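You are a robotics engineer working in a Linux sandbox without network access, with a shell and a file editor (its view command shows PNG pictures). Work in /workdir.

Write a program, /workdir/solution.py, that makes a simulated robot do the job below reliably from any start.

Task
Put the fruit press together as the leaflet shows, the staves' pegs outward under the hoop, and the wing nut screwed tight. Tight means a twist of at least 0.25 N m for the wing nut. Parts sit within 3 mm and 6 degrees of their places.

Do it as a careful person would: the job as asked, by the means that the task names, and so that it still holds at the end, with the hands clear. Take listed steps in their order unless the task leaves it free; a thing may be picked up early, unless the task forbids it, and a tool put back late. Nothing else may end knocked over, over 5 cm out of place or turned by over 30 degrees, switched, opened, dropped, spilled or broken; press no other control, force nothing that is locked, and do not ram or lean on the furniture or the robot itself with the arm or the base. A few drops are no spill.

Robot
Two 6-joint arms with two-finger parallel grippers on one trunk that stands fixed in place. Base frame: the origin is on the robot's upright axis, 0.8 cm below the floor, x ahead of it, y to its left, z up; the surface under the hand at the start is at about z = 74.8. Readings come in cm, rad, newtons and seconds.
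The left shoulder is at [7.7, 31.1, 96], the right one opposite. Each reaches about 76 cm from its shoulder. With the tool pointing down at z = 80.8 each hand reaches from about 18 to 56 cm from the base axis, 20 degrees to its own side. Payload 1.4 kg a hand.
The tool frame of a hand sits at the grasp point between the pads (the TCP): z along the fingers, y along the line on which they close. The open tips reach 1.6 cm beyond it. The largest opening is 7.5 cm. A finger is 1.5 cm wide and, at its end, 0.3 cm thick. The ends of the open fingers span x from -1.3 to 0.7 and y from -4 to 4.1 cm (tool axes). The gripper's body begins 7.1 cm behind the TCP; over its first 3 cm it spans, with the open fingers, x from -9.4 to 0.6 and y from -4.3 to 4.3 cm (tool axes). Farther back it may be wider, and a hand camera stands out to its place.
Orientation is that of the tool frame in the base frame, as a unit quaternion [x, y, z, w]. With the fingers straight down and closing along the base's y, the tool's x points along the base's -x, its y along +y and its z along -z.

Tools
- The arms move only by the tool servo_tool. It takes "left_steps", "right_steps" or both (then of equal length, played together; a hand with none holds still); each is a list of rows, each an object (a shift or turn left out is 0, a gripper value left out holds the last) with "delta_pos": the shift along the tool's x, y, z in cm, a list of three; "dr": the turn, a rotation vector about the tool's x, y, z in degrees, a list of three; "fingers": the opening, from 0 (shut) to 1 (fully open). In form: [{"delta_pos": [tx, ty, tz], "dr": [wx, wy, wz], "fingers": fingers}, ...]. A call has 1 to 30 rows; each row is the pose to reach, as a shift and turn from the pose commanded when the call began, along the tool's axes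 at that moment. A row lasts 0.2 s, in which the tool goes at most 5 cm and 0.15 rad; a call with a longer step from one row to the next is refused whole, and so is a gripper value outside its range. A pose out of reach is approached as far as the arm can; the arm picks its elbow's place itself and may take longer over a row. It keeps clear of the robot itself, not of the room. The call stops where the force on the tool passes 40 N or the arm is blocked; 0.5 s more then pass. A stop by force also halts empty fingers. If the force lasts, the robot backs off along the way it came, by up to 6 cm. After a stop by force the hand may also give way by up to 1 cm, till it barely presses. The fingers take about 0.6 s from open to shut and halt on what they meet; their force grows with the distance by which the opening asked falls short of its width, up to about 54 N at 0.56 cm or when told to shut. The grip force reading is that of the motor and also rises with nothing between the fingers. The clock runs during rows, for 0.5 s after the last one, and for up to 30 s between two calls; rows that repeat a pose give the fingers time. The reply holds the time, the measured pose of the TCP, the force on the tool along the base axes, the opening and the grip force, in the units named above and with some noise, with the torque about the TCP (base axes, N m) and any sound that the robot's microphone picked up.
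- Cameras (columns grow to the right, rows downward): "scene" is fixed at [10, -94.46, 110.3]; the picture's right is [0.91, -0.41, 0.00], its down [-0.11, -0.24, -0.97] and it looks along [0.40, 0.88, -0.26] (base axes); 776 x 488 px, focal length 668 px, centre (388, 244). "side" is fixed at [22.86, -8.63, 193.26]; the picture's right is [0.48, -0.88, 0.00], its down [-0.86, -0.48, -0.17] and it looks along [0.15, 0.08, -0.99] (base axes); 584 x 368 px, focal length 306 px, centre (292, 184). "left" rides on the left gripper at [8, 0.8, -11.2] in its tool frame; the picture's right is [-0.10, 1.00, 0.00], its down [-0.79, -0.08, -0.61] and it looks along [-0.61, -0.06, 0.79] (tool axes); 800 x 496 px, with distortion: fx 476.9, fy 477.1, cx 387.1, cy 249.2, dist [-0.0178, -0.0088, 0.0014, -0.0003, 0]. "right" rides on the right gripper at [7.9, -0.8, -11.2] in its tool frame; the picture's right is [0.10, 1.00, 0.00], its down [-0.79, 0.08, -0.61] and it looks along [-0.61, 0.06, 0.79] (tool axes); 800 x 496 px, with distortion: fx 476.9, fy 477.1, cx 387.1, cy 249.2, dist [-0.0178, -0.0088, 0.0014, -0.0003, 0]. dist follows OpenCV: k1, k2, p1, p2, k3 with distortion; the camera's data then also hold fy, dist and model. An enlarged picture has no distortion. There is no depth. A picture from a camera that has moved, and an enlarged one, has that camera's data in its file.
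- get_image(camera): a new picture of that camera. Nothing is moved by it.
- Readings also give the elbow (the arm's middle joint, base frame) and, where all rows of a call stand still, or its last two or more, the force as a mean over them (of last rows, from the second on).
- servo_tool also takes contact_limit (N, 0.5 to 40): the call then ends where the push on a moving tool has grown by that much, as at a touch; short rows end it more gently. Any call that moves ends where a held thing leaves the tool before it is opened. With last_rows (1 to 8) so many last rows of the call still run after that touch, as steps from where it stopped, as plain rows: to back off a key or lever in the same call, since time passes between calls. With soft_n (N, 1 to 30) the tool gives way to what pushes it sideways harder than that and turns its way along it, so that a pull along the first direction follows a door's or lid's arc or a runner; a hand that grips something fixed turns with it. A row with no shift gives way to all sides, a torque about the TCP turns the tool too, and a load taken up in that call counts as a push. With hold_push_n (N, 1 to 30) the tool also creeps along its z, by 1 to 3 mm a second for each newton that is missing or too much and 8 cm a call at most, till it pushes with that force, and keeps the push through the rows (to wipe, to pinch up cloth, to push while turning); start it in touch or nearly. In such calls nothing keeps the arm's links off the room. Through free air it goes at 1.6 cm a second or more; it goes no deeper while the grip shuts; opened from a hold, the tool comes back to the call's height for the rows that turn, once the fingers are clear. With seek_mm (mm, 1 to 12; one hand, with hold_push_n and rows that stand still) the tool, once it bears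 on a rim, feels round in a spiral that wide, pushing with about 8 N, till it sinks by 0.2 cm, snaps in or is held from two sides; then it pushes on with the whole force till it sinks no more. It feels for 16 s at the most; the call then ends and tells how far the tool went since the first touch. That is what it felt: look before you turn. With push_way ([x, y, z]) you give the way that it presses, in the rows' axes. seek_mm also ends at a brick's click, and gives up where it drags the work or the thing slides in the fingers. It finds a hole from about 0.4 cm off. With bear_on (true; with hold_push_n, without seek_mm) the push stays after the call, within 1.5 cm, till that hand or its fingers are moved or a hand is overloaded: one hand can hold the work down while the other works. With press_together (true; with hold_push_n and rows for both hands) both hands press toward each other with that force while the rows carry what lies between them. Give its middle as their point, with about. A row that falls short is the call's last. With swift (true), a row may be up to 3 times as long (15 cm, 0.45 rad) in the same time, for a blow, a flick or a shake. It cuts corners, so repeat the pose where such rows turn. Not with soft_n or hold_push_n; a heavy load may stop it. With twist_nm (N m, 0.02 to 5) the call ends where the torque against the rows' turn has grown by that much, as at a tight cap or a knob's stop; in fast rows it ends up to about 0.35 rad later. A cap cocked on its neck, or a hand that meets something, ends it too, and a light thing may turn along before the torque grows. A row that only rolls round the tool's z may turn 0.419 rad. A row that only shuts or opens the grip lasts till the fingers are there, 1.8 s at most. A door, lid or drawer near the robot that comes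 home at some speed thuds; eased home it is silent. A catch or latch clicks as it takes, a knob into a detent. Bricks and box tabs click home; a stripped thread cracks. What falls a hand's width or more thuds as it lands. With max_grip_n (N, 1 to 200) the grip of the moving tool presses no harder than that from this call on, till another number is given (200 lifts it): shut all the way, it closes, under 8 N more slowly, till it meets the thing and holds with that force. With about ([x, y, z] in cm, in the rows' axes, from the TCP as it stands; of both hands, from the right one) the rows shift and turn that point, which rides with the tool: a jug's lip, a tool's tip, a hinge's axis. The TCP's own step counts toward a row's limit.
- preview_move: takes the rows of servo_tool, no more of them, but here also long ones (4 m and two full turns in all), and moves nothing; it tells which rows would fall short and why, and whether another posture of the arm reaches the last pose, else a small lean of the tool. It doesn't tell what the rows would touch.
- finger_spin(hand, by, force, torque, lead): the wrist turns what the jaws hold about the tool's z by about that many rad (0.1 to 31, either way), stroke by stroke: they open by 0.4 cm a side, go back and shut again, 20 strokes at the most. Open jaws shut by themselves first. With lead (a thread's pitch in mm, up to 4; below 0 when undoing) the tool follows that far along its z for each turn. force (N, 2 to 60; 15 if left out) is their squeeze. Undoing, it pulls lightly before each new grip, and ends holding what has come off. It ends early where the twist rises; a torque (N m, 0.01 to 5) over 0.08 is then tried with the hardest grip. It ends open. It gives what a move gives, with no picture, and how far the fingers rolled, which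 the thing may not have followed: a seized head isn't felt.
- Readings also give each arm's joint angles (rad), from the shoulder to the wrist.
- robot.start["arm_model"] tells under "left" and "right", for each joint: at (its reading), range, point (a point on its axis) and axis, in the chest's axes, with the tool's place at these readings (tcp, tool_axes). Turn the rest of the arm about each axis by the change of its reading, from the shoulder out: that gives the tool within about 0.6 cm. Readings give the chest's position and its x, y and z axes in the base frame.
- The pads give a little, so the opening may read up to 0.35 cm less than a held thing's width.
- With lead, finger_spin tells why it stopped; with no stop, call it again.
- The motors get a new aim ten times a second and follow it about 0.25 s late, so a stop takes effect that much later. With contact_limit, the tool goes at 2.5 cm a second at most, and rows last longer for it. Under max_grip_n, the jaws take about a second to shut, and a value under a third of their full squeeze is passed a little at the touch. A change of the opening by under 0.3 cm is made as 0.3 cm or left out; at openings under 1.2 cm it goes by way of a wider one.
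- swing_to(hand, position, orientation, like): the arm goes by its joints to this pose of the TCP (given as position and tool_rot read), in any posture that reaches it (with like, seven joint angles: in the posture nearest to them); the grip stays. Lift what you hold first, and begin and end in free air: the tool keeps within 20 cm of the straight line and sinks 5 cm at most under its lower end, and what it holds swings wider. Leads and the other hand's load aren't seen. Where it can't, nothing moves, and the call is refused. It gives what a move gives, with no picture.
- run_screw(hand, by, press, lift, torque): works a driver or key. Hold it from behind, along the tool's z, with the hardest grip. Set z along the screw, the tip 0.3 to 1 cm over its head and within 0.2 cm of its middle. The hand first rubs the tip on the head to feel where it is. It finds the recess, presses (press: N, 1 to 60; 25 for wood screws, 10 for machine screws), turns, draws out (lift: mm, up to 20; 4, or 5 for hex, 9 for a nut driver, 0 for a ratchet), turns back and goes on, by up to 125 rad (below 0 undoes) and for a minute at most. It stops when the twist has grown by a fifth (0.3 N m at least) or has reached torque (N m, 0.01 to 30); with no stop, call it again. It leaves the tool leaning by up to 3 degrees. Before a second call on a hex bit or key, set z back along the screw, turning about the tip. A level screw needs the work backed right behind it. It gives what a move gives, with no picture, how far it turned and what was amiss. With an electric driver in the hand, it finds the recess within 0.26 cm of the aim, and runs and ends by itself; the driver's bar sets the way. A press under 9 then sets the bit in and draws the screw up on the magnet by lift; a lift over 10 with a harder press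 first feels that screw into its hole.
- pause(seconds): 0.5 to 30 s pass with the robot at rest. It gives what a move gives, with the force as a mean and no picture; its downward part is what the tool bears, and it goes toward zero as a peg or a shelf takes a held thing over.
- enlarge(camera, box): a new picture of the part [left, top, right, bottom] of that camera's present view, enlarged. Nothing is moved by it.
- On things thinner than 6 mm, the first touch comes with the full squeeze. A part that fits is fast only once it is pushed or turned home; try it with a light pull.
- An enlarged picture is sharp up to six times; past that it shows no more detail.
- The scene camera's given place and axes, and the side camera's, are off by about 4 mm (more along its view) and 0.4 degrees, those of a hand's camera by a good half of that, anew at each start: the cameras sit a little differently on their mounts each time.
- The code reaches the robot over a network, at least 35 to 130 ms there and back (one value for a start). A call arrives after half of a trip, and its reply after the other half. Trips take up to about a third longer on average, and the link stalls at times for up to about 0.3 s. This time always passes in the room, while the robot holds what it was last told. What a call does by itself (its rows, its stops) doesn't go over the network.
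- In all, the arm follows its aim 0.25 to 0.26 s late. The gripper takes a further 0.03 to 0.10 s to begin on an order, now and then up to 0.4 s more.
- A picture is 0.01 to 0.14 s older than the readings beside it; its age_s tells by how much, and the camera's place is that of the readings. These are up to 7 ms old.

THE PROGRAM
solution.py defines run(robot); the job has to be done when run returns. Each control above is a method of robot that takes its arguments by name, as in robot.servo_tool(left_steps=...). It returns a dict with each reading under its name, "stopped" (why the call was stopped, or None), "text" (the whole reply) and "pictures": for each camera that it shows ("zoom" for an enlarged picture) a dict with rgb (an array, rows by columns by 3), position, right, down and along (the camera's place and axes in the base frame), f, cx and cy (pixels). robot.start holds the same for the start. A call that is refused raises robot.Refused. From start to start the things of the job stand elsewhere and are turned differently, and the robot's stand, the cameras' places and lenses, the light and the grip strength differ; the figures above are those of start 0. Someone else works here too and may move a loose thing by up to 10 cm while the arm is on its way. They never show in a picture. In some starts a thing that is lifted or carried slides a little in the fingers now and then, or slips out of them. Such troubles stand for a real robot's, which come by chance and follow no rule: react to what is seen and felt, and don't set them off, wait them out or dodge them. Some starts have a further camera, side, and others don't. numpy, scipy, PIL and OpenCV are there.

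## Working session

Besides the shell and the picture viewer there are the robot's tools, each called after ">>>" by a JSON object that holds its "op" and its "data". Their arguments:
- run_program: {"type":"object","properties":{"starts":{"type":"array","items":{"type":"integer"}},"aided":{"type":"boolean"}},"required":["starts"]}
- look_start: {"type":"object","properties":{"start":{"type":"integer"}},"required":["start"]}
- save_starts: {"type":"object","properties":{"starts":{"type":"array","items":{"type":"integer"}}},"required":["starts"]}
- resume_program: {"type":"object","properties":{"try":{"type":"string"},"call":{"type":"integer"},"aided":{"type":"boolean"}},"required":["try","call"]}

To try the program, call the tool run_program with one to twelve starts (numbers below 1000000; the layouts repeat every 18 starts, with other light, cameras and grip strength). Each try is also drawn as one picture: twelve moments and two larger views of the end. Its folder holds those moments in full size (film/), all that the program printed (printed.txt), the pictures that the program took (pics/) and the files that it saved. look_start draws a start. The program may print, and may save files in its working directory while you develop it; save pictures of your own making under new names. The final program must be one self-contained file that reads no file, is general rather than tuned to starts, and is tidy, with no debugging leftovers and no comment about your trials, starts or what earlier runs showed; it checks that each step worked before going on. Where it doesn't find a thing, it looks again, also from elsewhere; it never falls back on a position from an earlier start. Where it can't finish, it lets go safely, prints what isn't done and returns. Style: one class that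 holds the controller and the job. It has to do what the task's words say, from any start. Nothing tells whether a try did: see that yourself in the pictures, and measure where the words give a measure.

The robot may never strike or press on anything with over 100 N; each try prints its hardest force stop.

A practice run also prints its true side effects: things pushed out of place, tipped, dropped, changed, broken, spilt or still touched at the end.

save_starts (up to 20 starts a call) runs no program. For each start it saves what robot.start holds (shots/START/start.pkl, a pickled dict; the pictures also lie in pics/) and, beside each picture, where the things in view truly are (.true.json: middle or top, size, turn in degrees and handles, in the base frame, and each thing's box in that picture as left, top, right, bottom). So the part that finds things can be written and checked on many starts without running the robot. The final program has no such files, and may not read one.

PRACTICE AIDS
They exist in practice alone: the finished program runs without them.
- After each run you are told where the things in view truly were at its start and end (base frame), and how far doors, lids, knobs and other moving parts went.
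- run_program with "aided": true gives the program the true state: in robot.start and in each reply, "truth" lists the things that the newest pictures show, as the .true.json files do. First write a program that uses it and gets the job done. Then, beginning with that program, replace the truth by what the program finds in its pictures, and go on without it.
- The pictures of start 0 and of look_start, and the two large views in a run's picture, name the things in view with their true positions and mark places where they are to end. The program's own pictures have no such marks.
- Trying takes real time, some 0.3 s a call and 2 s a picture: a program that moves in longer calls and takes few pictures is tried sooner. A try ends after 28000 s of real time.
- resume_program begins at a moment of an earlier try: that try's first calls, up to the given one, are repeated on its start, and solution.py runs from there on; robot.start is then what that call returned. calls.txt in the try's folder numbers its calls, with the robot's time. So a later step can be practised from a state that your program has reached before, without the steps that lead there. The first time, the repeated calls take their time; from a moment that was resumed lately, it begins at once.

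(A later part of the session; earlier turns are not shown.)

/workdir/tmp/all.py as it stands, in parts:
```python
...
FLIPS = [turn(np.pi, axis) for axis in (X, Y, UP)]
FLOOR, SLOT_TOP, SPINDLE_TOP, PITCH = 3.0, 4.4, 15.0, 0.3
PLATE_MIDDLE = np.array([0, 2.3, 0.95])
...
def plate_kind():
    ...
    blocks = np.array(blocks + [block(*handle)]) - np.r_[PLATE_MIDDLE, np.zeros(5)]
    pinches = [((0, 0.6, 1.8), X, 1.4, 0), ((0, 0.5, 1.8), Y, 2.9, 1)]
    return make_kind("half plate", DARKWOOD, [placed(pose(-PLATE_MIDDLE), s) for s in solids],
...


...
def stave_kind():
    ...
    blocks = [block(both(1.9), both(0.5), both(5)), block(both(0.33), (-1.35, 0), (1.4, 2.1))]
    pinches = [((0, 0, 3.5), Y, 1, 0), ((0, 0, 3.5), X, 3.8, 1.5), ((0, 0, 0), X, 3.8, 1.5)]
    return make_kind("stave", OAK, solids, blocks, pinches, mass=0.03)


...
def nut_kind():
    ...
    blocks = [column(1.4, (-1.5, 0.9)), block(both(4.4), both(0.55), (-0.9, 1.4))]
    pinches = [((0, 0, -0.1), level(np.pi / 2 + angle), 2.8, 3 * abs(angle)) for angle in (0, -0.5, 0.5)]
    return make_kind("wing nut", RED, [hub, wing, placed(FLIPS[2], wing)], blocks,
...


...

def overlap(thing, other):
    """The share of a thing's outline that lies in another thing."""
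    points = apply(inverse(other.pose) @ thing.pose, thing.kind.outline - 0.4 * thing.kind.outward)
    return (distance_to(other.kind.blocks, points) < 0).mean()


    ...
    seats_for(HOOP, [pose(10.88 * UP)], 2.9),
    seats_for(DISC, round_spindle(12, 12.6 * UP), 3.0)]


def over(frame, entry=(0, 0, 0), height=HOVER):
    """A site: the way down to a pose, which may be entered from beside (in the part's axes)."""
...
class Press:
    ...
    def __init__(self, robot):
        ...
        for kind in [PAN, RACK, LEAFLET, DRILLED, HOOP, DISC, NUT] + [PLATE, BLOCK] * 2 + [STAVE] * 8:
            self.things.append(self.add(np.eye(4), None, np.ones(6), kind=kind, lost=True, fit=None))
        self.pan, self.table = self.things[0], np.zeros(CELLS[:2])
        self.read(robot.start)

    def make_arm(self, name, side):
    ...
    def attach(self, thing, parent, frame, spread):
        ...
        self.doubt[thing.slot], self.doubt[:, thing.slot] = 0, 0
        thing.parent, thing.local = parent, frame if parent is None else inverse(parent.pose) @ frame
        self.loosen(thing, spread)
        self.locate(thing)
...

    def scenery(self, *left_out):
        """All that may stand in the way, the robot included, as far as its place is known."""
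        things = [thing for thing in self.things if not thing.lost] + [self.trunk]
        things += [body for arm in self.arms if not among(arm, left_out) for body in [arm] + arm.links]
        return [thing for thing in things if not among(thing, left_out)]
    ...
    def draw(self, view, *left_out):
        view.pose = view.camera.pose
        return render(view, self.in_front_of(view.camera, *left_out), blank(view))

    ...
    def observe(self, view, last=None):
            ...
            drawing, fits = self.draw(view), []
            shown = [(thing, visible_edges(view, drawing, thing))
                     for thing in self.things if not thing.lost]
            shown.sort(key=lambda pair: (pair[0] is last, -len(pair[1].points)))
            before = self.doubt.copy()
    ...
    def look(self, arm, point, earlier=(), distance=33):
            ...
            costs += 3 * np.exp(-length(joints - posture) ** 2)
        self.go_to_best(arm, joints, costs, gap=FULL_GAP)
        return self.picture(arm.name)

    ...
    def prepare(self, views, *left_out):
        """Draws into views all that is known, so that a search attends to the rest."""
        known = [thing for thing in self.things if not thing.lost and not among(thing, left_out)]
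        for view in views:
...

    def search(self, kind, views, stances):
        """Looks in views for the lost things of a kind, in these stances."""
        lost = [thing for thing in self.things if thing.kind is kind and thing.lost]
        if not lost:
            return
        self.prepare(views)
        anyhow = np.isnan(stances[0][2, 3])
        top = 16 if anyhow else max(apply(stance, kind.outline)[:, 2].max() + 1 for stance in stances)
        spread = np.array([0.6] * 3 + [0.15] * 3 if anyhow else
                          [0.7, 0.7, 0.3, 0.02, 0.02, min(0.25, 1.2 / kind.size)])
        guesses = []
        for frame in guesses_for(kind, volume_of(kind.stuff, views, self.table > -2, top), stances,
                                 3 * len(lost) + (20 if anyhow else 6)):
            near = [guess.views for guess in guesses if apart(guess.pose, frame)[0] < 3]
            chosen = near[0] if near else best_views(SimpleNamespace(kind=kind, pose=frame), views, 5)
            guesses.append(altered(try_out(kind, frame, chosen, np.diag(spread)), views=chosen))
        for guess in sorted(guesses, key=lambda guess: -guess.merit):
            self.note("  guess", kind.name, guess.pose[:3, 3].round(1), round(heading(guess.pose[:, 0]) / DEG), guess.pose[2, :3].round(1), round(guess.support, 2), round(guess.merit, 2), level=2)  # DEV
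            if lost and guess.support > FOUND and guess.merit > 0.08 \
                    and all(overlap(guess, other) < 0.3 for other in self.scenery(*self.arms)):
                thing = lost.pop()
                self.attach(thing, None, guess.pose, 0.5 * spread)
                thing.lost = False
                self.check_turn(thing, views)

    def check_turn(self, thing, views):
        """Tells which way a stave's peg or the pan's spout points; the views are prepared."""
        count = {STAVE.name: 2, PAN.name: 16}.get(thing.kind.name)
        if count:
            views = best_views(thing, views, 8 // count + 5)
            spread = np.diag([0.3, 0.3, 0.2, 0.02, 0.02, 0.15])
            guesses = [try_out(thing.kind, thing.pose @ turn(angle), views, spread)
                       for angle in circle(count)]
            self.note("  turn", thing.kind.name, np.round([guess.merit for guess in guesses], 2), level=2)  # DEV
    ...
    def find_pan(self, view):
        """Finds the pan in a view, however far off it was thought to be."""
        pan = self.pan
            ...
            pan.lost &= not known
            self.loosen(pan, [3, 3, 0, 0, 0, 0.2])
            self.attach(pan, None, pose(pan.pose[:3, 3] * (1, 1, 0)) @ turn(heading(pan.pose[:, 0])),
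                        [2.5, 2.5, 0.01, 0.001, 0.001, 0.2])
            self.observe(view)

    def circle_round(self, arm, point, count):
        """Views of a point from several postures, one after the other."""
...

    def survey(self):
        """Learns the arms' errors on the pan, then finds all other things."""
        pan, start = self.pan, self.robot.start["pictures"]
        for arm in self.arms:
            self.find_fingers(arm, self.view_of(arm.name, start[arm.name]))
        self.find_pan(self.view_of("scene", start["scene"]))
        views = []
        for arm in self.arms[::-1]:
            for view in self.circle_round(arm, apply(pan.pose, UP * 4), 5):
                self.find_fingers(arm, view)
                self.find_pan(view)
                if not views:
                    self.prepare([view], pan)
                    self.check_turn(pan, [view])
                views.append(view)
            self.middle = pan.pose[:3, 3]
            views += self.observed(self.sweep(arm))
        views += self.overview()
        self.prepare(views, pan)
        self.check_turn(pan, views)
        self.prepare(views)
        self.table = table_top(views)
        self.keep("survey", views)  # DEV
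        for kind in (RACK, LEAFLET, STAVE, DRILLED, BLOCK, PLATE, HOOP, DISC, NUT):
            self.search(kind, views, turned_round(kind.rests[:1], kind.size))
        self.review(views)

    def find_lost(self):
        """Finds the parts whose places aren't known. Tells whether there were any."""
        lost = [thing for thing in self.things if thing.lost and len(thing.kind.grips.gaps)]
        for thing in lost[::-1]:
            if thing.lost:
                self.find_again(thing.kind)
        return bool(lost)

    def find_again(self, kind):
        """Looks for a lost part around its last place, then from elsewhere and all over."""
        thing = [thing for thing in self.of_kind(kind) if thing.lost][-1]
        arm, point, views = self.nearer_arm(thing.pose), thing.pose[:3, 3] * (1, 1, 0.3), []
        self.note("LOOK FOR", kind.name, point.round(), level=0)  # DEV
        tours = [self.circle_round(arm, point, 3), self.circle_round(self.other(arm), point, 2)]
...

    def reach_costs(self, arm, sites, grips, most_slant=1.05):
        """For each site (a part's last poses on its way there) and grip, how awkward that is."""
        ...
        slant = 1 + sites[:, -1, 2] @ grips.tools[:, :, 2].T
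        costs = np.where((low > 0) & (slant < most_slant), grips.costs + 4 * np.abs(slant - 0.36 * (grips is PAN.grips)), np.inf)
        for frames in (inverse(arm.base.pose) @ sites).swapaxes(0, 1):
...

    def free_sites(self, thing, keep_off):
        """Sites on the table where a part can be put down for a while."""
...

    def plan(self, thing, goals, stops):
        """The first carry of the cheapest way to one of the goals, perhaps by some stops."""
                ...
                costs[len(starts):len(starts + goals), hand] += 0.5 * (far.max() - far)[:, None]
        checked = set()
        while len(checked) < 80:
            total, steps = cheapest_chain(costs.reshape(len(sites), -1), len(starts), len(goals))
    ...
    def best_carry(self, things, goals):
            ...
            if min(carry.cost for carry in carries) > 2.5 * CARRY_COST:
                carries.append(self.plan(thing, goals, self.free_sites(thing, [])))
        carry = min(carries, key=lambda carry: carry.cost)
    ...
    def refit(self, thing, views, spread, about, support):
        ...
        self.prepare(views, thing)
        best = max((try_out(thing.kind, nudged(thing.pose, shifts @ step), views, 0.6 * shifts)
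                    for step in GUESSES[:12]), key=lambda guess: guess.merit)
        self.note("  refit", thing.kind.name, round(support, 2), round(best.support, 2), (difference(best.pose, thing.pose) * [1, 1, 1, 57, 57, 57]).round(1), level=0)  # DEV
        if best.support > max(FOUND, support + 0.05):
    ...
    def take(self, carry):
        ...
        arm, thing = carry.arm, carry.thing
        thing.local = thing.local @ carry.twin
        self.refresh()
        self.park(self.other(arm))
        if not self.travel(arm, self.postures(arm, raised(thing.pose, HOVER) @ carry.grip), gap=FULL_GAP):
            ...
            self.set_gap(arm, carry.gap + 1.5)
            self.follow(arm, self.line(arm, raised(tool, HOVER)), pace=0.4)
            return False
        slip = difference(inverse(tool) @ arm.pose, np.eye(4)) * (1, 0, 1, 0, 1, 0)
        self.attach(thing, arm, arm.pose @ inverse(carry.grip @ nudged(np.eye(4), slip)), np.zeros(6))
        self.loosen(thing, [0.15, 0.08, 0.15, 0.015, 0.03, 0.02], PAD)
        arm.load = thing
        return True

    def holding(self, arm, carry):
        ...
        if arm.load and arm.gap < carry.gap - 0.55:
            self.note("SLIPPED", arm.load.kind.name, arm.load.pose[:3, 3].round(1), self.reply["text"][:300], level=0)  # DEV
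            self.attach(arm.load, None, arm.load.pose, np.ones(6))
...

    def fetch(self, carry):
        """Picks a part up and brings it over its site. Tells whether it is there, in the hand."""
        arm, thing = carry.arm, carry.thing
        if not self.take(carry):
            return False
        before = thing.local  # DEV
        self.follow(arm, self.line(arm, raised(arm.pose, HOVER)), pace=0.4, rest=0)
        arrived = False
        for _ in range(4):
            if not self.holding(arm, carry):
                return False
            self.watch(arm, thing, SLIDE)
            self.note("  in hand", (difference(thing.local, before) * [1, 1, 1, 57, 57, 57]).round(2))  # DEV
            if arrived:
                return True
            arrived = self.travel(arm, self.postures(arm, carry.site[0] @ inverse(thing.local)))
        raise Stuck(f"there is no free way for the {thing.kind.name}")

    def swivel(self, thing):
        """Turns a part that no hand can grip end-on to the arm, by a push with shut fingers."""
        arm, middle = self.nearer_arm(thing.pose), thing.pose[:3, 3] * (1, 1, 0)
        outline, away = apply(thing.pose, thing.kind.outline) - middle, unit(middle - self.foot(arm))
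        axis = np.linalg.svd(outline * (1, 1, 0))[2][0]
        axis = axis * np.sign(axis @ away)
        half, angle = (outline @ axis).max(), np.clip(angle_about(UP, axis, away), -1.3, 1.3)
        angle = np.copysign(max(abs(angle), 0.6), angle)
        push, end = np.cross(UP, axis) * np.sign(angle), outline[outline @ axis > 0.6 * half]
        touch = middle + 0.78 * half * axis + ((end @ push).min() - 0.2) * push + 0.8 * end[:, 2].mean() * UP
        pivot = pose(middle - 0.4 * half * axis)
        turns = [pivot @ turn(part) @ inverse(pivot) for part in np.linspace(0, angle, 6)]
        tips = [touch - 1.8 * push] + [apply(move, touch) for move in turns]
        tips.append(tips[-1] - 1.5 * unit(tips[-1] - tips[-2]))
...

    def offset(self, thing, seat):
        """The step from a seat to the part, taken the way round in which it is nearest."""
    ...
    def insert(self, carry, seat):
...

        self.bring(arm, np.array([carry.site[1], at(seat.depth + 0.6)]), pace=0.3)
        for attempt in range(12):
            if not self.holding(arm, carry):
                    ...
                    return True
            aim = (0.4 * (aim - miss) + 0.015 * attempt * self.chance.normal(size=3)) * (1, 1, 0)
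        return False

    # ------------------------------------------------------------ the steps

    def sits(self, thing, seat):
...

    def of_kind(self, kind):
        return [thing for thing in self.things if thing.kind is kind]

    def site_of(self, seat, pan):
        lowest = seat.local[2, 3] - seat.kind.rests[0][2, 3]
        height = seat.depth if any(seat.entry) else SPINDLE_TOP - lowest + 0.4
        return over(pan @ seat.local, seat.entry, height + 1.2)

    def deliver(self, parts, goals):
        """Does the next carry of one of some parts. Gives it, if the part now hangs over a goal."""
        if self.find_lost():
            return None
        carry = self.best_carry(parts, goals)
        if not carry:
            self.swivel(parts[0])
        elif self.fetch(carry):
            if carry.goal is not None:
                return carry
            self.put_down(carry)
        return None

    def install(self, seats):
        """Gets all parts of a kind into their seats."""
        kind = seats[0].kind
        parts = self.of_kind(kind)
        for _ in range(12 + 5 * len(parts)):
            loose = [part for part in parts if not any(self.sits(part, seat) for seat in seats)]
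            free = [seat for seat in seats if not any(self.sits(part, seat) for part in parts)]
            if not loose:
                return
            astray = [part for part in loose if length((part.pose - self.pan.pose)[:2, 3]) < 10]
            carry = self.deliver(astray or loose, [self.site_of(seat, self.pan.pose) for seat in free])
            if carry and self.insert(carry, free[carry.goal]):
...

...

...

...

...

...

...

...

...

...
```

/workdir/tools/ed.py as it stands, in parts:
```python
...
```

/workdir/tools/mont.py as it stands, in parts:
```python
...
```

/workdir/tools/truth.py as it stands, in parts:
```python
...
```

```bash
cd /workdir && cp -r src old/src_ctx3 && cat > tmp/e.py <<'E'
from ed import *
# parts
sub('c','FLOOR, SLOT_TOP, SPINDLE_TOP, PITCH = 3.0, 4.4, 15.0, 0.3','FLOOR, SLOT_TOP, SPINDLE_TOP, PITCH = 3.0, 4.4, 15.0, 0.175')
sub('c','pinches = [((0, 0.6, 1.8), X, 1.4, 0), ((0, 0.5, 1.8), Y, 2.9, 1)]',
 'pinches = [((0, 0.7, 2), X, 1.4, 0), ((0, 1.4, 2), X, 1.4, 0.3), ((0, 0.5, 2), Y, 2.9, 1)]')
sub('c','pinches = [((0, 0, -0.1), level(np.pi / 2 + angle), 2.8, 3 * abs(angle)) for angle in (0, -0.5, 0.5)]',
 'pinches = [((0, 0, -0.1), level(flat * DEG), 2.8, cost) for flat, cost in ((67.5, 0), (112.5, 0.8))]')
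sub('c','''pinches = [((0, 0, 3.5), Y, 1, 0), ((0, 0, 3.5), X, 3.8, 1.5), ((0, 0, 0), X, 3.8, 1.5)]
''','''pinches = [((0, 0, 3.5), Y, 1, 0), ((0, 0, 3.5), X, 3.8, 1.5), ((0, 0, 0), X, 3.8, 1.5)]
    pinches += [((0, y, 1), X, 3.8, 2) for y in both(0.7)]
''')
# vision
sub('d','''def overlap(thing, other):
    """The share of a thing's outline that lies in another thing."""
    points = apply(inverse(other.pose) @ thing.pose, thing.kind.outline - 0.4 * thing.kind.outward)
    return (distance_to(other.kind.blocks, points) < 0).mean()
''','''def try_around(kind, frame, views, spread):
    """The best of some fits that begin around a frame."""
    return max((try_out(kind, nudged(frame, spread @ step), views, 0.6 * spread)
                for step in GUESSES[:12]), key=lambda guess: guess.merit)


def overlaps(thing, other):
    """Tells whether a thing would lie in another one. The fixed things have hollows."""
    points = apply(inverse(other.pose) @ thing.pose, thing.kind.outline - 0.4 * thing.kind.outward)
    return (distance_to(other.kind.blocks, points) < 0).mean() > (0.02 if other.kind.mass else 0.3)
''')
between('h','    def search(','    def check_turn','''    def search(self, kind, views, stances):
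        """Looks in views for the lost things of a kind, in these stances."""
        lost = [thing for thing in self.of_kind(kind) if thing.lost]
        if not lost or not stances:
            return
        self.prepare(views)
        anyhow, wanted = np.isnan(stances[0][2, 3]), len(lost)
        top = 16 if anyhow else max(apply(stance, kind.outline)[:, 2].max() + 1 for stance in stances)
        spread = np.diag([0.6] * 3 + [0.15] * 3 if anyhow else
                         [0.7, 0.7, 0.3, 0.02, 0.02, min(0.25, 1.2 / kind.size)])
        volume, guesses = volume_of(kind.stuff, views, self.table > -12, top), []
        for frame in guesses_for(kind, volume, stances, 3 * wanted + (20 if anyhow else 6)):
            near = [chosen for guess, chosen in guesses if apart(guess.pose, frame)[0] < 3]
            chosen = near[0] if near else best_views(SimpleNamespace(kind=kind, pose=frame), views, 5)
            guesses.append((try_out(kind, frame, chosen, spread), chosen))
        for guess, chosen in sorted(guesses, key=lambda pair: -pair[0].merit):
            self.note("  guess", kind.name, guess.pose[:3, 3].round(1), round(heading(guess.pose[:, 0]) / DEG), guess.pose[2, :3].round(1), round(guess.support, 2), round(guess.merit, 2), level=2)  # DEV
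            if lost and 0.38 < guess.support < 0.7 and self.has_room(guess):
                guess = try_around(kind, guess.pose, chosen, spread)
                self.note("  guess better", kind.name, guess.pose[:3, 3].round(1), round(heading(guess.pose[:, 0]) / DEG), guess.pose[2, :3].round(1), round(guess.support, 2), round(guess.merit, 2), level=2)  # DEV
            if lost and guess.support > FOUND and guess.merit > 0.08 and self.has_room(guess):
                thing = lost.pop()
                self.attach(thing, None, guess.pose, 0.5 * spread.diagonal())
                thing.lost = False
                thing.support = guess.support, guess.merit  # DEV
                self.check_turn(thing, views)
        if len(lost) < wanted:
            self.search(kind, views, stances)

    def has_room(self, guess):
        return not any(overlaps(guess, other) for other in self.scenery(*self.arms))

''')
sub('j','''        best = max((try_out(thing.kind, nudged(thing.pose, shifts @ step), views, 0.6 * shifts)
                    for step in GUESSES[:12]), key=lambda guess: guess.merit)
''','''        best = try_around(thing.kind, thing.pose, views, shifts)
''')
E
./py tmp/e.py && cat > exp/t_surv.py <<'E'
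from dev import *
for f in sys.argv[1:]:
    P,views=cached(f); t=time.time()
    for kind in (RACK, LEAFLET, STAVE, DRILLED, BLOCK, PLATE, HOOP, DISC, NUT): P.search(kind,views,turned_round(kind.rests[:1],kind.size))
    c=compare(P,truth(int(f.split('start')[1])%18))
    print(f,'%.0fs'%(time.time()-t),[w for w in c.split() if '!' in w or 'MISS' in w],c[c.index('lost'):],' '.join('%s%d/%.1f'%(t.kind.name[:3],t.support[0]*100,t.support[1]) for t in P.things[1:] if not t.lost and (t.support[0]<.68 or t.support[1]<.7)),flush=True)
E
./py exp/t_surv.py 018_start24 018_start19 & ./py exp/t_surv.py 019_start4 019_start10; wait
cat > exp/x5.py <<'E'
def experiment(P):
    P.survey(); P.keep('surveyed'); P.note('lost',[t.kind.name for t in P.things if t.lost],level=0)
E
./build exp/x5.py
```

```text
018_start24 17s [] lost:[] rac81/0.4
019_start4 25s [] lost:[] rac54/0.2 lea67/0.7 bee66/1.1 sta61/0.9
018_start19 16s [] lost:[] rac82/0.3
019_start10 20s [] lost:[] rac68/0.3 lea74/0.6 sta62/0.7 sta62/0.9
2107 lines
```

```bash
cd /workdir && cat > tmp/e.py <<'E'
from ed import *
sub('e','''    seats_for(DISC, round_spindle(12, 12.6 * UP), 3.0)]
''','''    seats_for(DISC, round_spindle(12, 12.6 * UP), 3.0)]
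NUT_SEATS = seats_for(NUT, round_spindle(12, 15.75 * UP), 0.75)
NUT_HOME, NUT_TWIST = 14.7, 0.7
''')
# state
sub('f','''self.things.append(self.add(np.eye(4), None, np.ones(6), kind=kind, lost=True, fit=None))''',
'''self.things.append(self.add(np.eye(4), None, np.ones(6), kind=kind, lost=True, fit=None,
                                        unseen=0, fumbled=0))''')
sub('f','''        thing.parent, thing.local = parent, frame if parent is None else inverse(parent.pose) @ frame
''','''        thing.parent, thing.unseen = parent, 0
        thing.local = frame if parent is None else inverse(parent.pose) @ frame
''')
sub('f','''    def scenery(self, *left_out):
        """All that may stand in the way, the robot included, as far as its place is known."""
        things = [thing for thing in self.things if not thing.lost] + [self.trunk]
''','''    def of_kind(self, kind):
        return [thing for thing in self.things if thing.kind is kind]

    def known(self):
        """The things whose places are known."""
        return [thing for thing in self.things
                if not thing.lost and not (thing.parent is self.pan and self.pan.lost)]

    def scenery(self, *left_out):
        """All that may stand in the way, the robot included."""
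        things = self.known() + [self.trunk]
''')
sub('k','''    def of_kind(self, kind):
        return [thing for thing in self.things if thing.kind is kind]

''','')
sub('f','''            shown = [(thing, visible_edges(view, drawing, thing))
                     for thing in self.things if not thing.lost]
''','''            shown = [(thing, visible_edges(view, drawing, thing)) for thing in self.known()]
''')
sub('f','''        view.pose = view.camera.pose
        self.debug(view)  # DEV''','''        for thing, _ in shown:
            if thing.fit and thing.fit.weight > 0.15:
                thing.unseen = thing.unseen + 1 if thing.fit.support < 0.3 else 0
        view.pose = view.camera.pose
        self.note("   fits", [(t.kind.name[:3], round(float(t.fit.support), 2), round(float(t.fit.weight), 2)) for t, _ in shown if t.fit and t.parent is None and (t is self.pan or t.fit.support < 0.5)], level=3)  # DEV
        self.debug(view)  # DEV''')
sub('h','known = [thing for thing in self.things if not thing.lost and not among(thing, left_out)]','known = [thing for thing in self.known() if not among(thing, left_out)]')
sub('g','''        self.go_to_best(arm, joints, costs, gap=FULL_GAP)
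''','''        self.go_to_best(arm, joints, costs, gap=None if arm.load else FULL_GAP)
''')
# finding
between('h','    def survey(',None,'''    def survey(self):
        """Learns the arms' errors on the pan, then finds all other things."""
        pan, start = self.pan, self.robot.start["pictures"]
        for arm in self.arms:
            self.find_fingers(arm, self.view_of(arm.name, start[arm.name]))
        first = (self.view_of(name, start[name]) for name in ("scene", "side") if name in start)
        if not any(map(self.find_pan, itertools.chain(first, *map(self.sweep, self.arms)))):
            raise Stuck("the pan can't be found")
        views = []
        for arm in self.arms[::-1]:
            for view in self.circle_round(arm, apply(pan.pose, UP * 4), 5):
                self.find_fingers(arm, view)
                self.find_pan(view)
                if not views:
                    self.prepare([view], pan)
                    self.check_turn(pan, [view])
                views.append(view)
            self.middle = pan.pose[:3, 3]
            views += self.observed(self.sweep(arm))
        views += self.overview()
        self.prepare(views, pan)
        self.check_turn(pan, views)
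        self.prepare(views)
        self.table = table_top(views)
        self.keep("survey", views)  # DEV
        for kind in (RACK, LEAFLET, STAVE, DRILLED, BLOCK, PLATE, HOOP, DISC, NUT, RACK):
            self.search(kind, views, turned_round(kind.rests[:1], kind.size))
        self.review(views)

    def find_lost(self):
        """Finds the parts that aren't where they were thought. Tells whether there were any."""
        parts = [thing for thing in self.things if len(thing.kind.grips.gaps)]
        for part in parts:
            part.lost |= part.parent is None and part.unseen > 1
        lost = [part for part in parts if part.lost]
        for part in lost:
            if part.lost:
                self.find_again(part)
        return bool(lost)

    def find_again(self, thing):
        """Looks for a lost part around its last place, then from elsewhere and all over."""
        kind, arm, point, views = thing.kind, self.nearer_arm(thing.pose), thing.pose[:3, 3] * (1, 1, 0.3), []
        self.note("LOOK FOR", kind.name, point.round(), thing.unseen, level=0)  # DEV
        tours = [self.circle_round(arm, point, 3), self.circle_round(self.other(arm), point, 2)]
        for tour in tours * bool(point.any()) + [self.sweep(arm), self.sweep(self.other(arm))]:
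            views += self.observed(tour) + self.observed(self.from_outside([point]))
            self.keep("look", views)  # DEV
            for stances in (kind.rests[:1], kind.rests[1:]):
                self.search(kind, views, turned_round(stances, kind.size))
            if not thing.lost:
                self.review(best_views(thing, views, 4))
                self.note("  found", thing.pose[:3, 3].round(1), thing.pose[2, :3].round(2), np.round(thing.support, 2), level=0)  # DEV
                return
        raise Stuck(f"a {kind.name} can't be found")

''')
sub('h','thing = lost.pop()','thing = lost.pop(0)')
sub('h','''        """Finds the pan in a view, however far off it was thought to be."""''','''        """Finds the pan in a view, however far off it was thought to be. Tells if it is known."""''')
sub('h','''                        [2.5, 2.5, 0.01, 0.001, 0.001, 0.2])
            self.observe(view)
''','''                        [2.5, 2.5, 0.01, 0.001, 0.001, 0.2])
            self.observe(view)
        return not pan.lost
''')
sub('h','''            self.loosen(pan, [3, 3, 0, 0, 0, 0.2])
''','')
sub('f','''        self.pan, self.table = self.things[0], np.zeros(CELLS[:2])
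''','''        self.pan, self.table = self.things[0], np.zeros(CELLS[:2])
        self.middle = (CORNER + CELL * CELLS / 2) * (1, 1, 0)
''')
# planning
between('i','    def free_sites(','    def plan(','''    def free_sites(self, thing, keep_off=()):
        """Sites on the table where a part can be put down for a while, the roomiest first."""
        kind, sites = thing.kind, []
        spots = (CORNER + 3 * CELL * np.argwhere(self.table[::3, ::3, None] > 3)) * (1, 1, 0)
        room = self.table[cell_of(spots)[:2]]
        for other in [*self.scenery(thing, *self.arms), *keep_off]:
            for height in (0.5, 3):
                points = apply(inverse(other.pose), spots + height * UP)
                room = np.minimum(room, distance_to(other.kind.blocks, points))
        far = np.min([length(spots - self.foot(arm)) for arm in self.arms], 0)
        for rest in kind.rests[:1] if upright(thing) else kind.rests:
            spare = room - length(apply(rest, kind.outline)[:, :2]).max()
            worth = np.where((spare > 1.5) & (far < 50), 9 + np.minimum(spare, 6) - 0.15 * np.abs(far - 33), 0)
            for _ in range(16 if upright(thing) else 4):
                if worth.any():
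                    spot = spots[worth.argmax()]
                    worth[length(spots - spot) < 6] = 0
                    sites += [over(pose(spot) @ turn(angle) @ rest) for angle in circle(12)]
        return sites

''')
sub('i','self.free_sites(thing, [])','self.free_sites(thing)')
sub('i','''        checked = set()
''','''        costs += 2 * thing.fumbled * self.chance.random(costs.shape[1:])
        checked = set()
''')
# hands
sub('j','''        thing.local = thing.local @ carry.twin
        self.refresh()
''','''        thing.local, thing.fumbled = thing.local @ carry.twin, thing.fumbled + 1
        self.refresh()
''')
sub('j','''            self.follow(arm, self.line(arm, raised(tool, HOVER)), pace=0.4)
            return False
''','''            self.follow(arm, self.line(arm, raised(tool, HOVER)), pace=0.4)
            self.note("MISSED", thing.kind.name, level=0)  # DEV
            thing.lost = not self.watch(arm, thing, SHIFT + DROP)
            return False
''')
sub('j','''        arm.load = thing
        return True
''','''        arm.load, thing.fumbled = thing, 0
        return True
''')
sub('j','''self.reply["text"][:300], level=0)''','''level=0)''')
between('j','    def fetch(','    def swivel(','''    def fetch(self, carry):
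        """Picks a part up and brings it over its site. Tells whether it is there, in the hand."""
        arm, thing = carry.arm, carry.thing
        if not self.take(carry):
            return False
        before = thing.local  # DEV
        self.follow(arm, self.line(arm, raised(arm.pose, self.lift_for(thing))), pace=0.4, rest=0)
        arrived = False
        for _ in range(4):
            if not self.holding(arm, carry):
                return False
            self.watch(arm, thing, SLIDE)
            self.note("  in hand", (difference(thing.local, before) * [1, 1, 1, 57, 57, 57]).round(2))  # DEV
            if arrived:
                break
            arrived = self.travel(arm, self.postures(arm, carry.site[0] @ inverse(thing.local)))
        if self.pan.unseen:
            self.watch(arm, thing, SLIDE / 2, helpers=True)
        if self.pan.unseen > 1:
            self.find_lost()
        elif arrived:
            return True
        self.put_aside(arm)
        return False

    def lift_for(self, thing):
        """How far a part has to rise before it is free to travel."""
        x, y, z = (inverse(self.pan.pose) @ thing.pose)[:3, 3]
        return max(HOVER, SPINDLE_TOP + 3.5 - z) if np.hypot(x, y) < 1 else HOVER

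''')
sub('j','''    def offset(self, thing, seat):''','''    def put_aside(self, arm):
        """Puts what a hand holds on a free spot of the table."""
        thing = arm.load
        self.note("PUT ASIDE", thing.kind.name, level=0)  # DEV
        grips = SimpleNamespace(tools=inverse(thing.local)[None], costs=np.zeros(1))
        sites = np.reshape(self.free_sites(thing), (-1, 3, 4, 4))
        costs, obstacles = self.reach_costs(arm, sites, grips)[:, 0], self.scenery(thing, *self.arms)
        for site in sites[np.argsort(costs)[:np.isfinite(costs).sum()]]:
            if self.openings(arm, thing, site, grips.tools, arm.gap, obstacles)[1] > 0 \\
                    and self.travel(arm, self.postures(arm, site[0] @ grips.tools[0])):
                thing.fumbled += 1
                self.put_down(SimpleNamespace(arm=arm, thing=thing, site=site, gap=arm.gap + 0.1))
                return
        raise Stuck(f"there is no free way for the {thing.kind.name}")

    def offset(self, thing, seat):''')
sub('j','''        self.bring(arm, np.array([carry.site[1], at(seat.depth + 0.6)]), pace=0.3)
        for attempt in range(12):''','''        site = self.site_of(seat, self.pan.pose)
        self.bring(arm, np.array([site[1], at(seat.depth + 0.6)]), pace=0.3)
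        for attempt in range(10):''')
sub('j','''self.chance.normal(size=3)) * (1, 1, 0)
        return False''','''self.chance.normal(size=3)) * (1, 1, 0)
        self.bring(arm, site[1::-1], pace=0.3)
        if self.holding(arm, carry):
            self.put_aside(arm)
        return False''')
# job
between('k','    def deliver(','    # ------------------------------------------------------------ the pan','''    def deliver(self, parts, goals):
        """Does the next carry of one of some parts. Gives it, if the part now hangs over a goal."""
        if self.find_lost():
            return None
        carry = self.best_carry(parts, goals)
        if not carry:
            self.free_up(parts[self.chance.integers(len(parts))], goals)
        elif self.fetch(carry):
            if carry.goal is not None:
                return carry
            self.put_down(carry)
        return None

    def clear_away(self, thing, frames):
        """Does the next carry that gets a part well away from some places."""
        zones = [SimpleNamespace(pose=frame, kind=altered(PAN, blocks=[column(15, both(20))]))
                 for frame in frames]
        carry = self.deliver([thing], self.free_sites(thing, zones) or self.free_sites(thing))
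        if carry:
            self.put_down(carry)

    def free_up(self, thing, goals):
        """For a part that can't be taken as it stands: clears a neighbour away, or swivels it."""
        for other in self.known():
            if other.kind.mass and other.parent is None and 0 < apart(other.pose, thing.pose)[0] < 25:
                other.lost = True
                helps = self.best_carry([thing], goals)
                other.lost = False
                if helps and self.best_carry([other], self.free_sites(other)):
                    self.clear_away(other, [thing.pose, self.pan.pose])
                    return
        self.swivel(thing)

    def install(self, seats):
        """Gets all parts of a kind into their seats."""
        kind = seats[0].kind
        parts = self.of_kind(kind)
        for _ in range(15 + 5 * len(parts)):
            loose = [part for part in parts if not any(self.sits(part, seat) for seat in seats)]
            free = [seat for seat in seats if not any(self.sits(part, seat) for part in parts)]
            if not loose:
                return
            astray = [part for part in loose if length((part.pose - self.pan.pose)[:2, 3]) < 10]
            carry = self.deliver(astray or loose, [self.site_of(seat, self.pan.pose) for seat in free])
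            if carry and self.insert(carry, free[carry.goal]):
                self.release(carry, self.pan)
                self.note("  LEFT", kind.name, (self.offset(carry.thing, free[carry.goal]) * [1, 1, 1, 57, 57, 57]).round(2))  # DEV
        raise Stuck(f"a {kind.name} isn't in its place")

''')
between('k','    def best_shift(','    def drag(','''    def seat_costs(self, seat, pans, earlier):
        """For some poses of the pan, how awkward it is to fill a seat after the earlier ones."""
        kind, grips, site = seat.kind, seat.kind.grips, self.site_of(seat, np.eye(4))
        near = pose(self.foot(self.arms[0]) + 27 * X)
        obstacles = [altered(other, pose=near @ other.local) for other in earlier]
        obstacles.append(altered(self.pan, pose=near))
        homes, best = [self.nearer_arm(part.pose) for part in self.of_kind(kind)], 25
        for twin in kind.twins:
            steep = (site[-1] @ twin @ grips.tools)[:, 2, 2] < (-0.99 if kind is NUT else -0.8)
            steep &= grips.costs < 1
            crowd = np.where(steep, self.crowding(self.arms[0], seat, near @ site @ twin, steep, obstacles),
                             np.inf)
            for arm in self.arms:
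                detour = CARRY_COST * np.mean([home is not arm for home in homes]) * (kind is not NUT)
                costs = self.reach_costs(arm, pans[:, None] @ site @ twin, altered(grips, costs=crowd))
                best = np.minimum(best, costs.min(1) + detour)
        return best

    def best_shift(self):
        """By how much the pan should slide so that the arms reach all its seats well."""
        steps = np.arange(-16, 17, 2)
        shifts = np.array([(x, y, 0) for x in steps[steps < 3] for y in steps], float)
        on_table = self.table[cell_of(self.pan.pose[:3, 3] + shifts)[:2]] > 11
        shifts = shifts[on_table | ~shifts.any(1)]
        pans = np.array([pose(shift + 0.5 * X) @ self.pan.pose for shift in shifts])
        costs, earlier = 6 * shifts.any(1) + 0.5 * length(shifts), []
        for seats in LEAFLET_STEPS[:-1] + [NUT_SEATS[:6]]:
            costs += sum(self.seat_costs(seat, pans, earlier) for seat in seats)
            earlier = earlier + seats
        for k, shift in enumerate(shifts):
            if shift.any():
                costs[k] += sum(CARRY_COST if thing.kind.mass else np.inf for thing in self.in_the_way(shift))
        self.note("pan", self.pan.pose[:2, 3].round(), "shift", shifts[costs.argmin()], costs.min().round(), costs[~shifts.any(1)].round(), level=0)  # DEV
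        return shifts[costs.argmin()]

''')
sub('k','''        return over(pan @ seat.local, seat.entry, height + 1.2)
''','''        site = over(pan @ seat.local, seat.entry, height + 1.2)
        if seat.kind is NUT:
            site[0] = site[0] @ turn(-FIRST_STROKE)
        return site
''')
sub('e','NUT_HOME, NUT_TWIST = 14.7, 0.7','NUT_HOME, FIRST_STROKE, NUT_TWIST = 14.7, 0.8, 0.7')
sub('k','for thing in self.things[1:] if not thing.lost and distance_to(','for thing in self.known()[1:] if distance_to(')
between('k','    def draw_pan_near(',None,'''    def draw_pan_near(self):
        """Where the pan is too far off for the work, clears a way and draws it nearer."""
        pan, shift = self.pan, None
        for _ in range(25):
            if self.find_lost() or shift is None:
                shift = self.best_shift()
            if not shift.any():
                return
            way = np.array([pose(part * shift) @ pan.pose for part in (1 / 3, 2 / 3, 1)])
            blocking = [thing for thing in self.in_the_way(shift) if thing.kind.mass]
            carry = self.plan(pan, [way], [])
            if not blocking and np.isinf(carry.cost):
                blocking = sorted(self.things[3:], key=lambda thing: apart(thing.pose, way[-1])[0])
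            if blocking:
                self.clear_away(blocking[0], way)
            elif self.take(carry):
                self.note("drag", carry.text, level=0)  # DEV
                self.drag(carry, pan.pose[:3, 3] + shift + 0.5 * unit(shift))
                shift = None
        raise Stuck("the pan can't be drawn within reach")

    # ------------------------------------------------------------ the wing nut

    def on_spindle(self, nut, angles=(0,), rise=0.0):
        """The nut's poses set straight on the spindle, screwed on by angles and then raised."""
        local = inverse(self.pan.pose) @ nut.pose
        return np.array([self.pan.pose @ turn(heading(local[:, 0]) - angle)
                         @ pose(UP * (local[2, 3] - PITCH * angle / (2 * np.pi) + rise))
                         for angle in angles])

    def stroke(self, arm, angle, pace):
        """Screws the held nut on, with a light push. Tells whether it ran freely."""
        frames = self.on_spindle(arm.load, np.linspace(0, angle, 14)[1:], -0.2)
        done = self.bring(arm, frames, pace=pace, free=False, twist_nm=0.25)
        self.note("  stroke", round(angle, 2), (difference(inverse(self.pan.pose) @ arm.load.pose, np.eye(4)) * [1, 1, 1, 57, 57, 57]).round(2), "J6 %.2f" % arm.joints[5], self.reply[arm.name + "_contact_force"], self.reply[arm.name + "_moment"], arm.gap)  # DEV
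        return done and self.reply[arm.name + "_moment"][2] < 0.3

    def next_stroke(self, nut):
        """The grip from above with which the nut can be turned farthest."""
        angles, options = np.linspace(0, 3.5, 36), []
        for arm, k in itertools.product(self.arms, np.flatnonzero(NUT.grips.tools[:, 2, 2] < -0.99)):
            grip = NUT.grips.tools[k]
            free = np.min([slack(arm.chain, self.postures(arm, self.on_spindle(nut, angles, rise) @ grip))
                           for rise in (0, HOVER)], 0) > 0.04
            angle = min(angles[1] * np.cumprod(free).sum() - 0.3, np.pi)
            options.append(SimpleNamespace(
                arm=arm, thing=nut, twin=np.eye(4), grip=grip, gap=NUT.grips.gaps[k], angle=angle,
                cost=0.2 * NUT.grips.costs[k] + 0.02 * apart(arm.pose, nut.pose)[0] - angle))
        return min(options, key=lambda option: option.cost)

    def tighten(self, arm):
        """Twists the held nut on in small steps. Tells whether it has taken the full twist."""
        axis = pose(arm.load.local[:3, 3])
        for _ in range(35):
            command = backward(arm.chain, forward(arm.chain, arm.command) @ axis @ turn(0.02) @ inverse(axis))
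            if slack(arm.chain, command[None]) < 0.01 or not self.play(arm, np.tile(command, (3, 1))):
                break
            self.note("  tighten", arm.joints[5].round(3), (arm.command - arm.joints)[5].round(3), self.reply[arm.name + "_contact_force"], self.reply[arm.name + "_moment"], arm.gap)  # DEV
            if self.reply[arm.name + "_moment"][2] > NUT_TWIST:
                return True
        return False

    def screw_nut(self):
        """Sets the nut on the spindle, runs it down by half turns and tightens it."""
        nut, pan, tight = self.of_kind(NUT)[0], self.pan, False
        for _ in range(60):
            self.find_lost()
            x, y, height = (inverse(pan.pose) @ nut.pose)[:3, 3]
            self.note("nut", (difference(inverse(pan.pose) @ nut.pose, np.eye(4)) * [1, 1, 1, 57, 57, 57]).round(2), tight, level=int(not tight))  # DEV
            if tight:
                if height < NUT_HOME + 0.2:
                    return
                break
            if np.hypot(x, y) > 0.5 or height > NUT_SEATS[0].local[2, 3] + 0.4:
                carry = self.deliver([nut], [self.site_of(seat, pan.pose) for seat in NUT_SEATS])
                if not carry or not self.insert(carry, NUT_SEATS[carry.goal]):
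                    continue
                self.stroke(carry.arm, FIRST_STROKE, 0.5)
            else:
                carry = self.next_stroke(nut)
                if not self.take(carry):
                    nut.lost = False
                    continue
                if not self.stroke(carry.arm, carry.angle, 1 if height > NUT_HOME + 0.2 else 0.35):
                    tight = self.tighten(carry.arm)
            self.loosen(pan, SHIFT / 5)
            self.release(carry, pan)
        raise Stuck("the wing nut isn't screwed home")

    # ------------------------------------------------------------ the whole job

    def let_go(self):
        """Puts down what the hands hold and takes them out of the way."""
        for arm in sorted(self.arms, key=lambda arm: not arm.load):
            try:
                if arm.load:
                    self.put_aside(arm)
                self.park(arm)
            except (Stuck, self.robot.Refused) as trouble:
                print(f"The {arm.name} hand isn't clear: {trouble}")

    def work(self):
        steps = ["half plates", "beech blocks", "drilled block", "staves", "hoop", "disc", "wing nut"]
        try:
            self.survey()
            self.keep("surveyed")  # DEV
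            self.draw_pan_near()
            for seats in LEAFLET_STEPS:
                self.keep("before " + seats[0].kind.name)  # DEV
                self.install(seats)
                del steps[0]
            self.keep("before nut")  # DEV
            self.screw_nut()
            print("The press is put together and the wing nut is tight.")
        except (Stuck, self.robot.Refused) as trouble:
            self.keep("stuck")  # DEV
            print(f"Stopped: {trouble}. Not done: {', '.join(steps)}.")
        self.let_go()
        self.keep("end")  # DEV

''')
sub('i','''    def reach_costs(self, arm, sites, grips, most_slant=1.05):''','''    def reach_costs(self, arm, sites, grips):''')
sub('i','''        costs = np.where((low > 0) & (slant < most_slant), grips.costs + 4 * np.abs(slant - 0.36 * (grips is PAN.grips)), np.inf)''',
'''        liked = 0.36 if grips is PAN.grips else 0
        costs = np.where((low > 0) & (slant < 1.05), grips.costs + 4 * np.abs(slant - liked), np.inf)''')
sub('tools/devtail.py','''    if name=='survey': return
''','''    if name=='survey': return
    if name=='look': extra=[altered(v,drawing=None) for v in extra]
''')
E
./py tmp/e.py && sed -i 's/gripped /gripped \\|fits /' lg && ./build exp/x5.py
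```

```text
2222 lines
```

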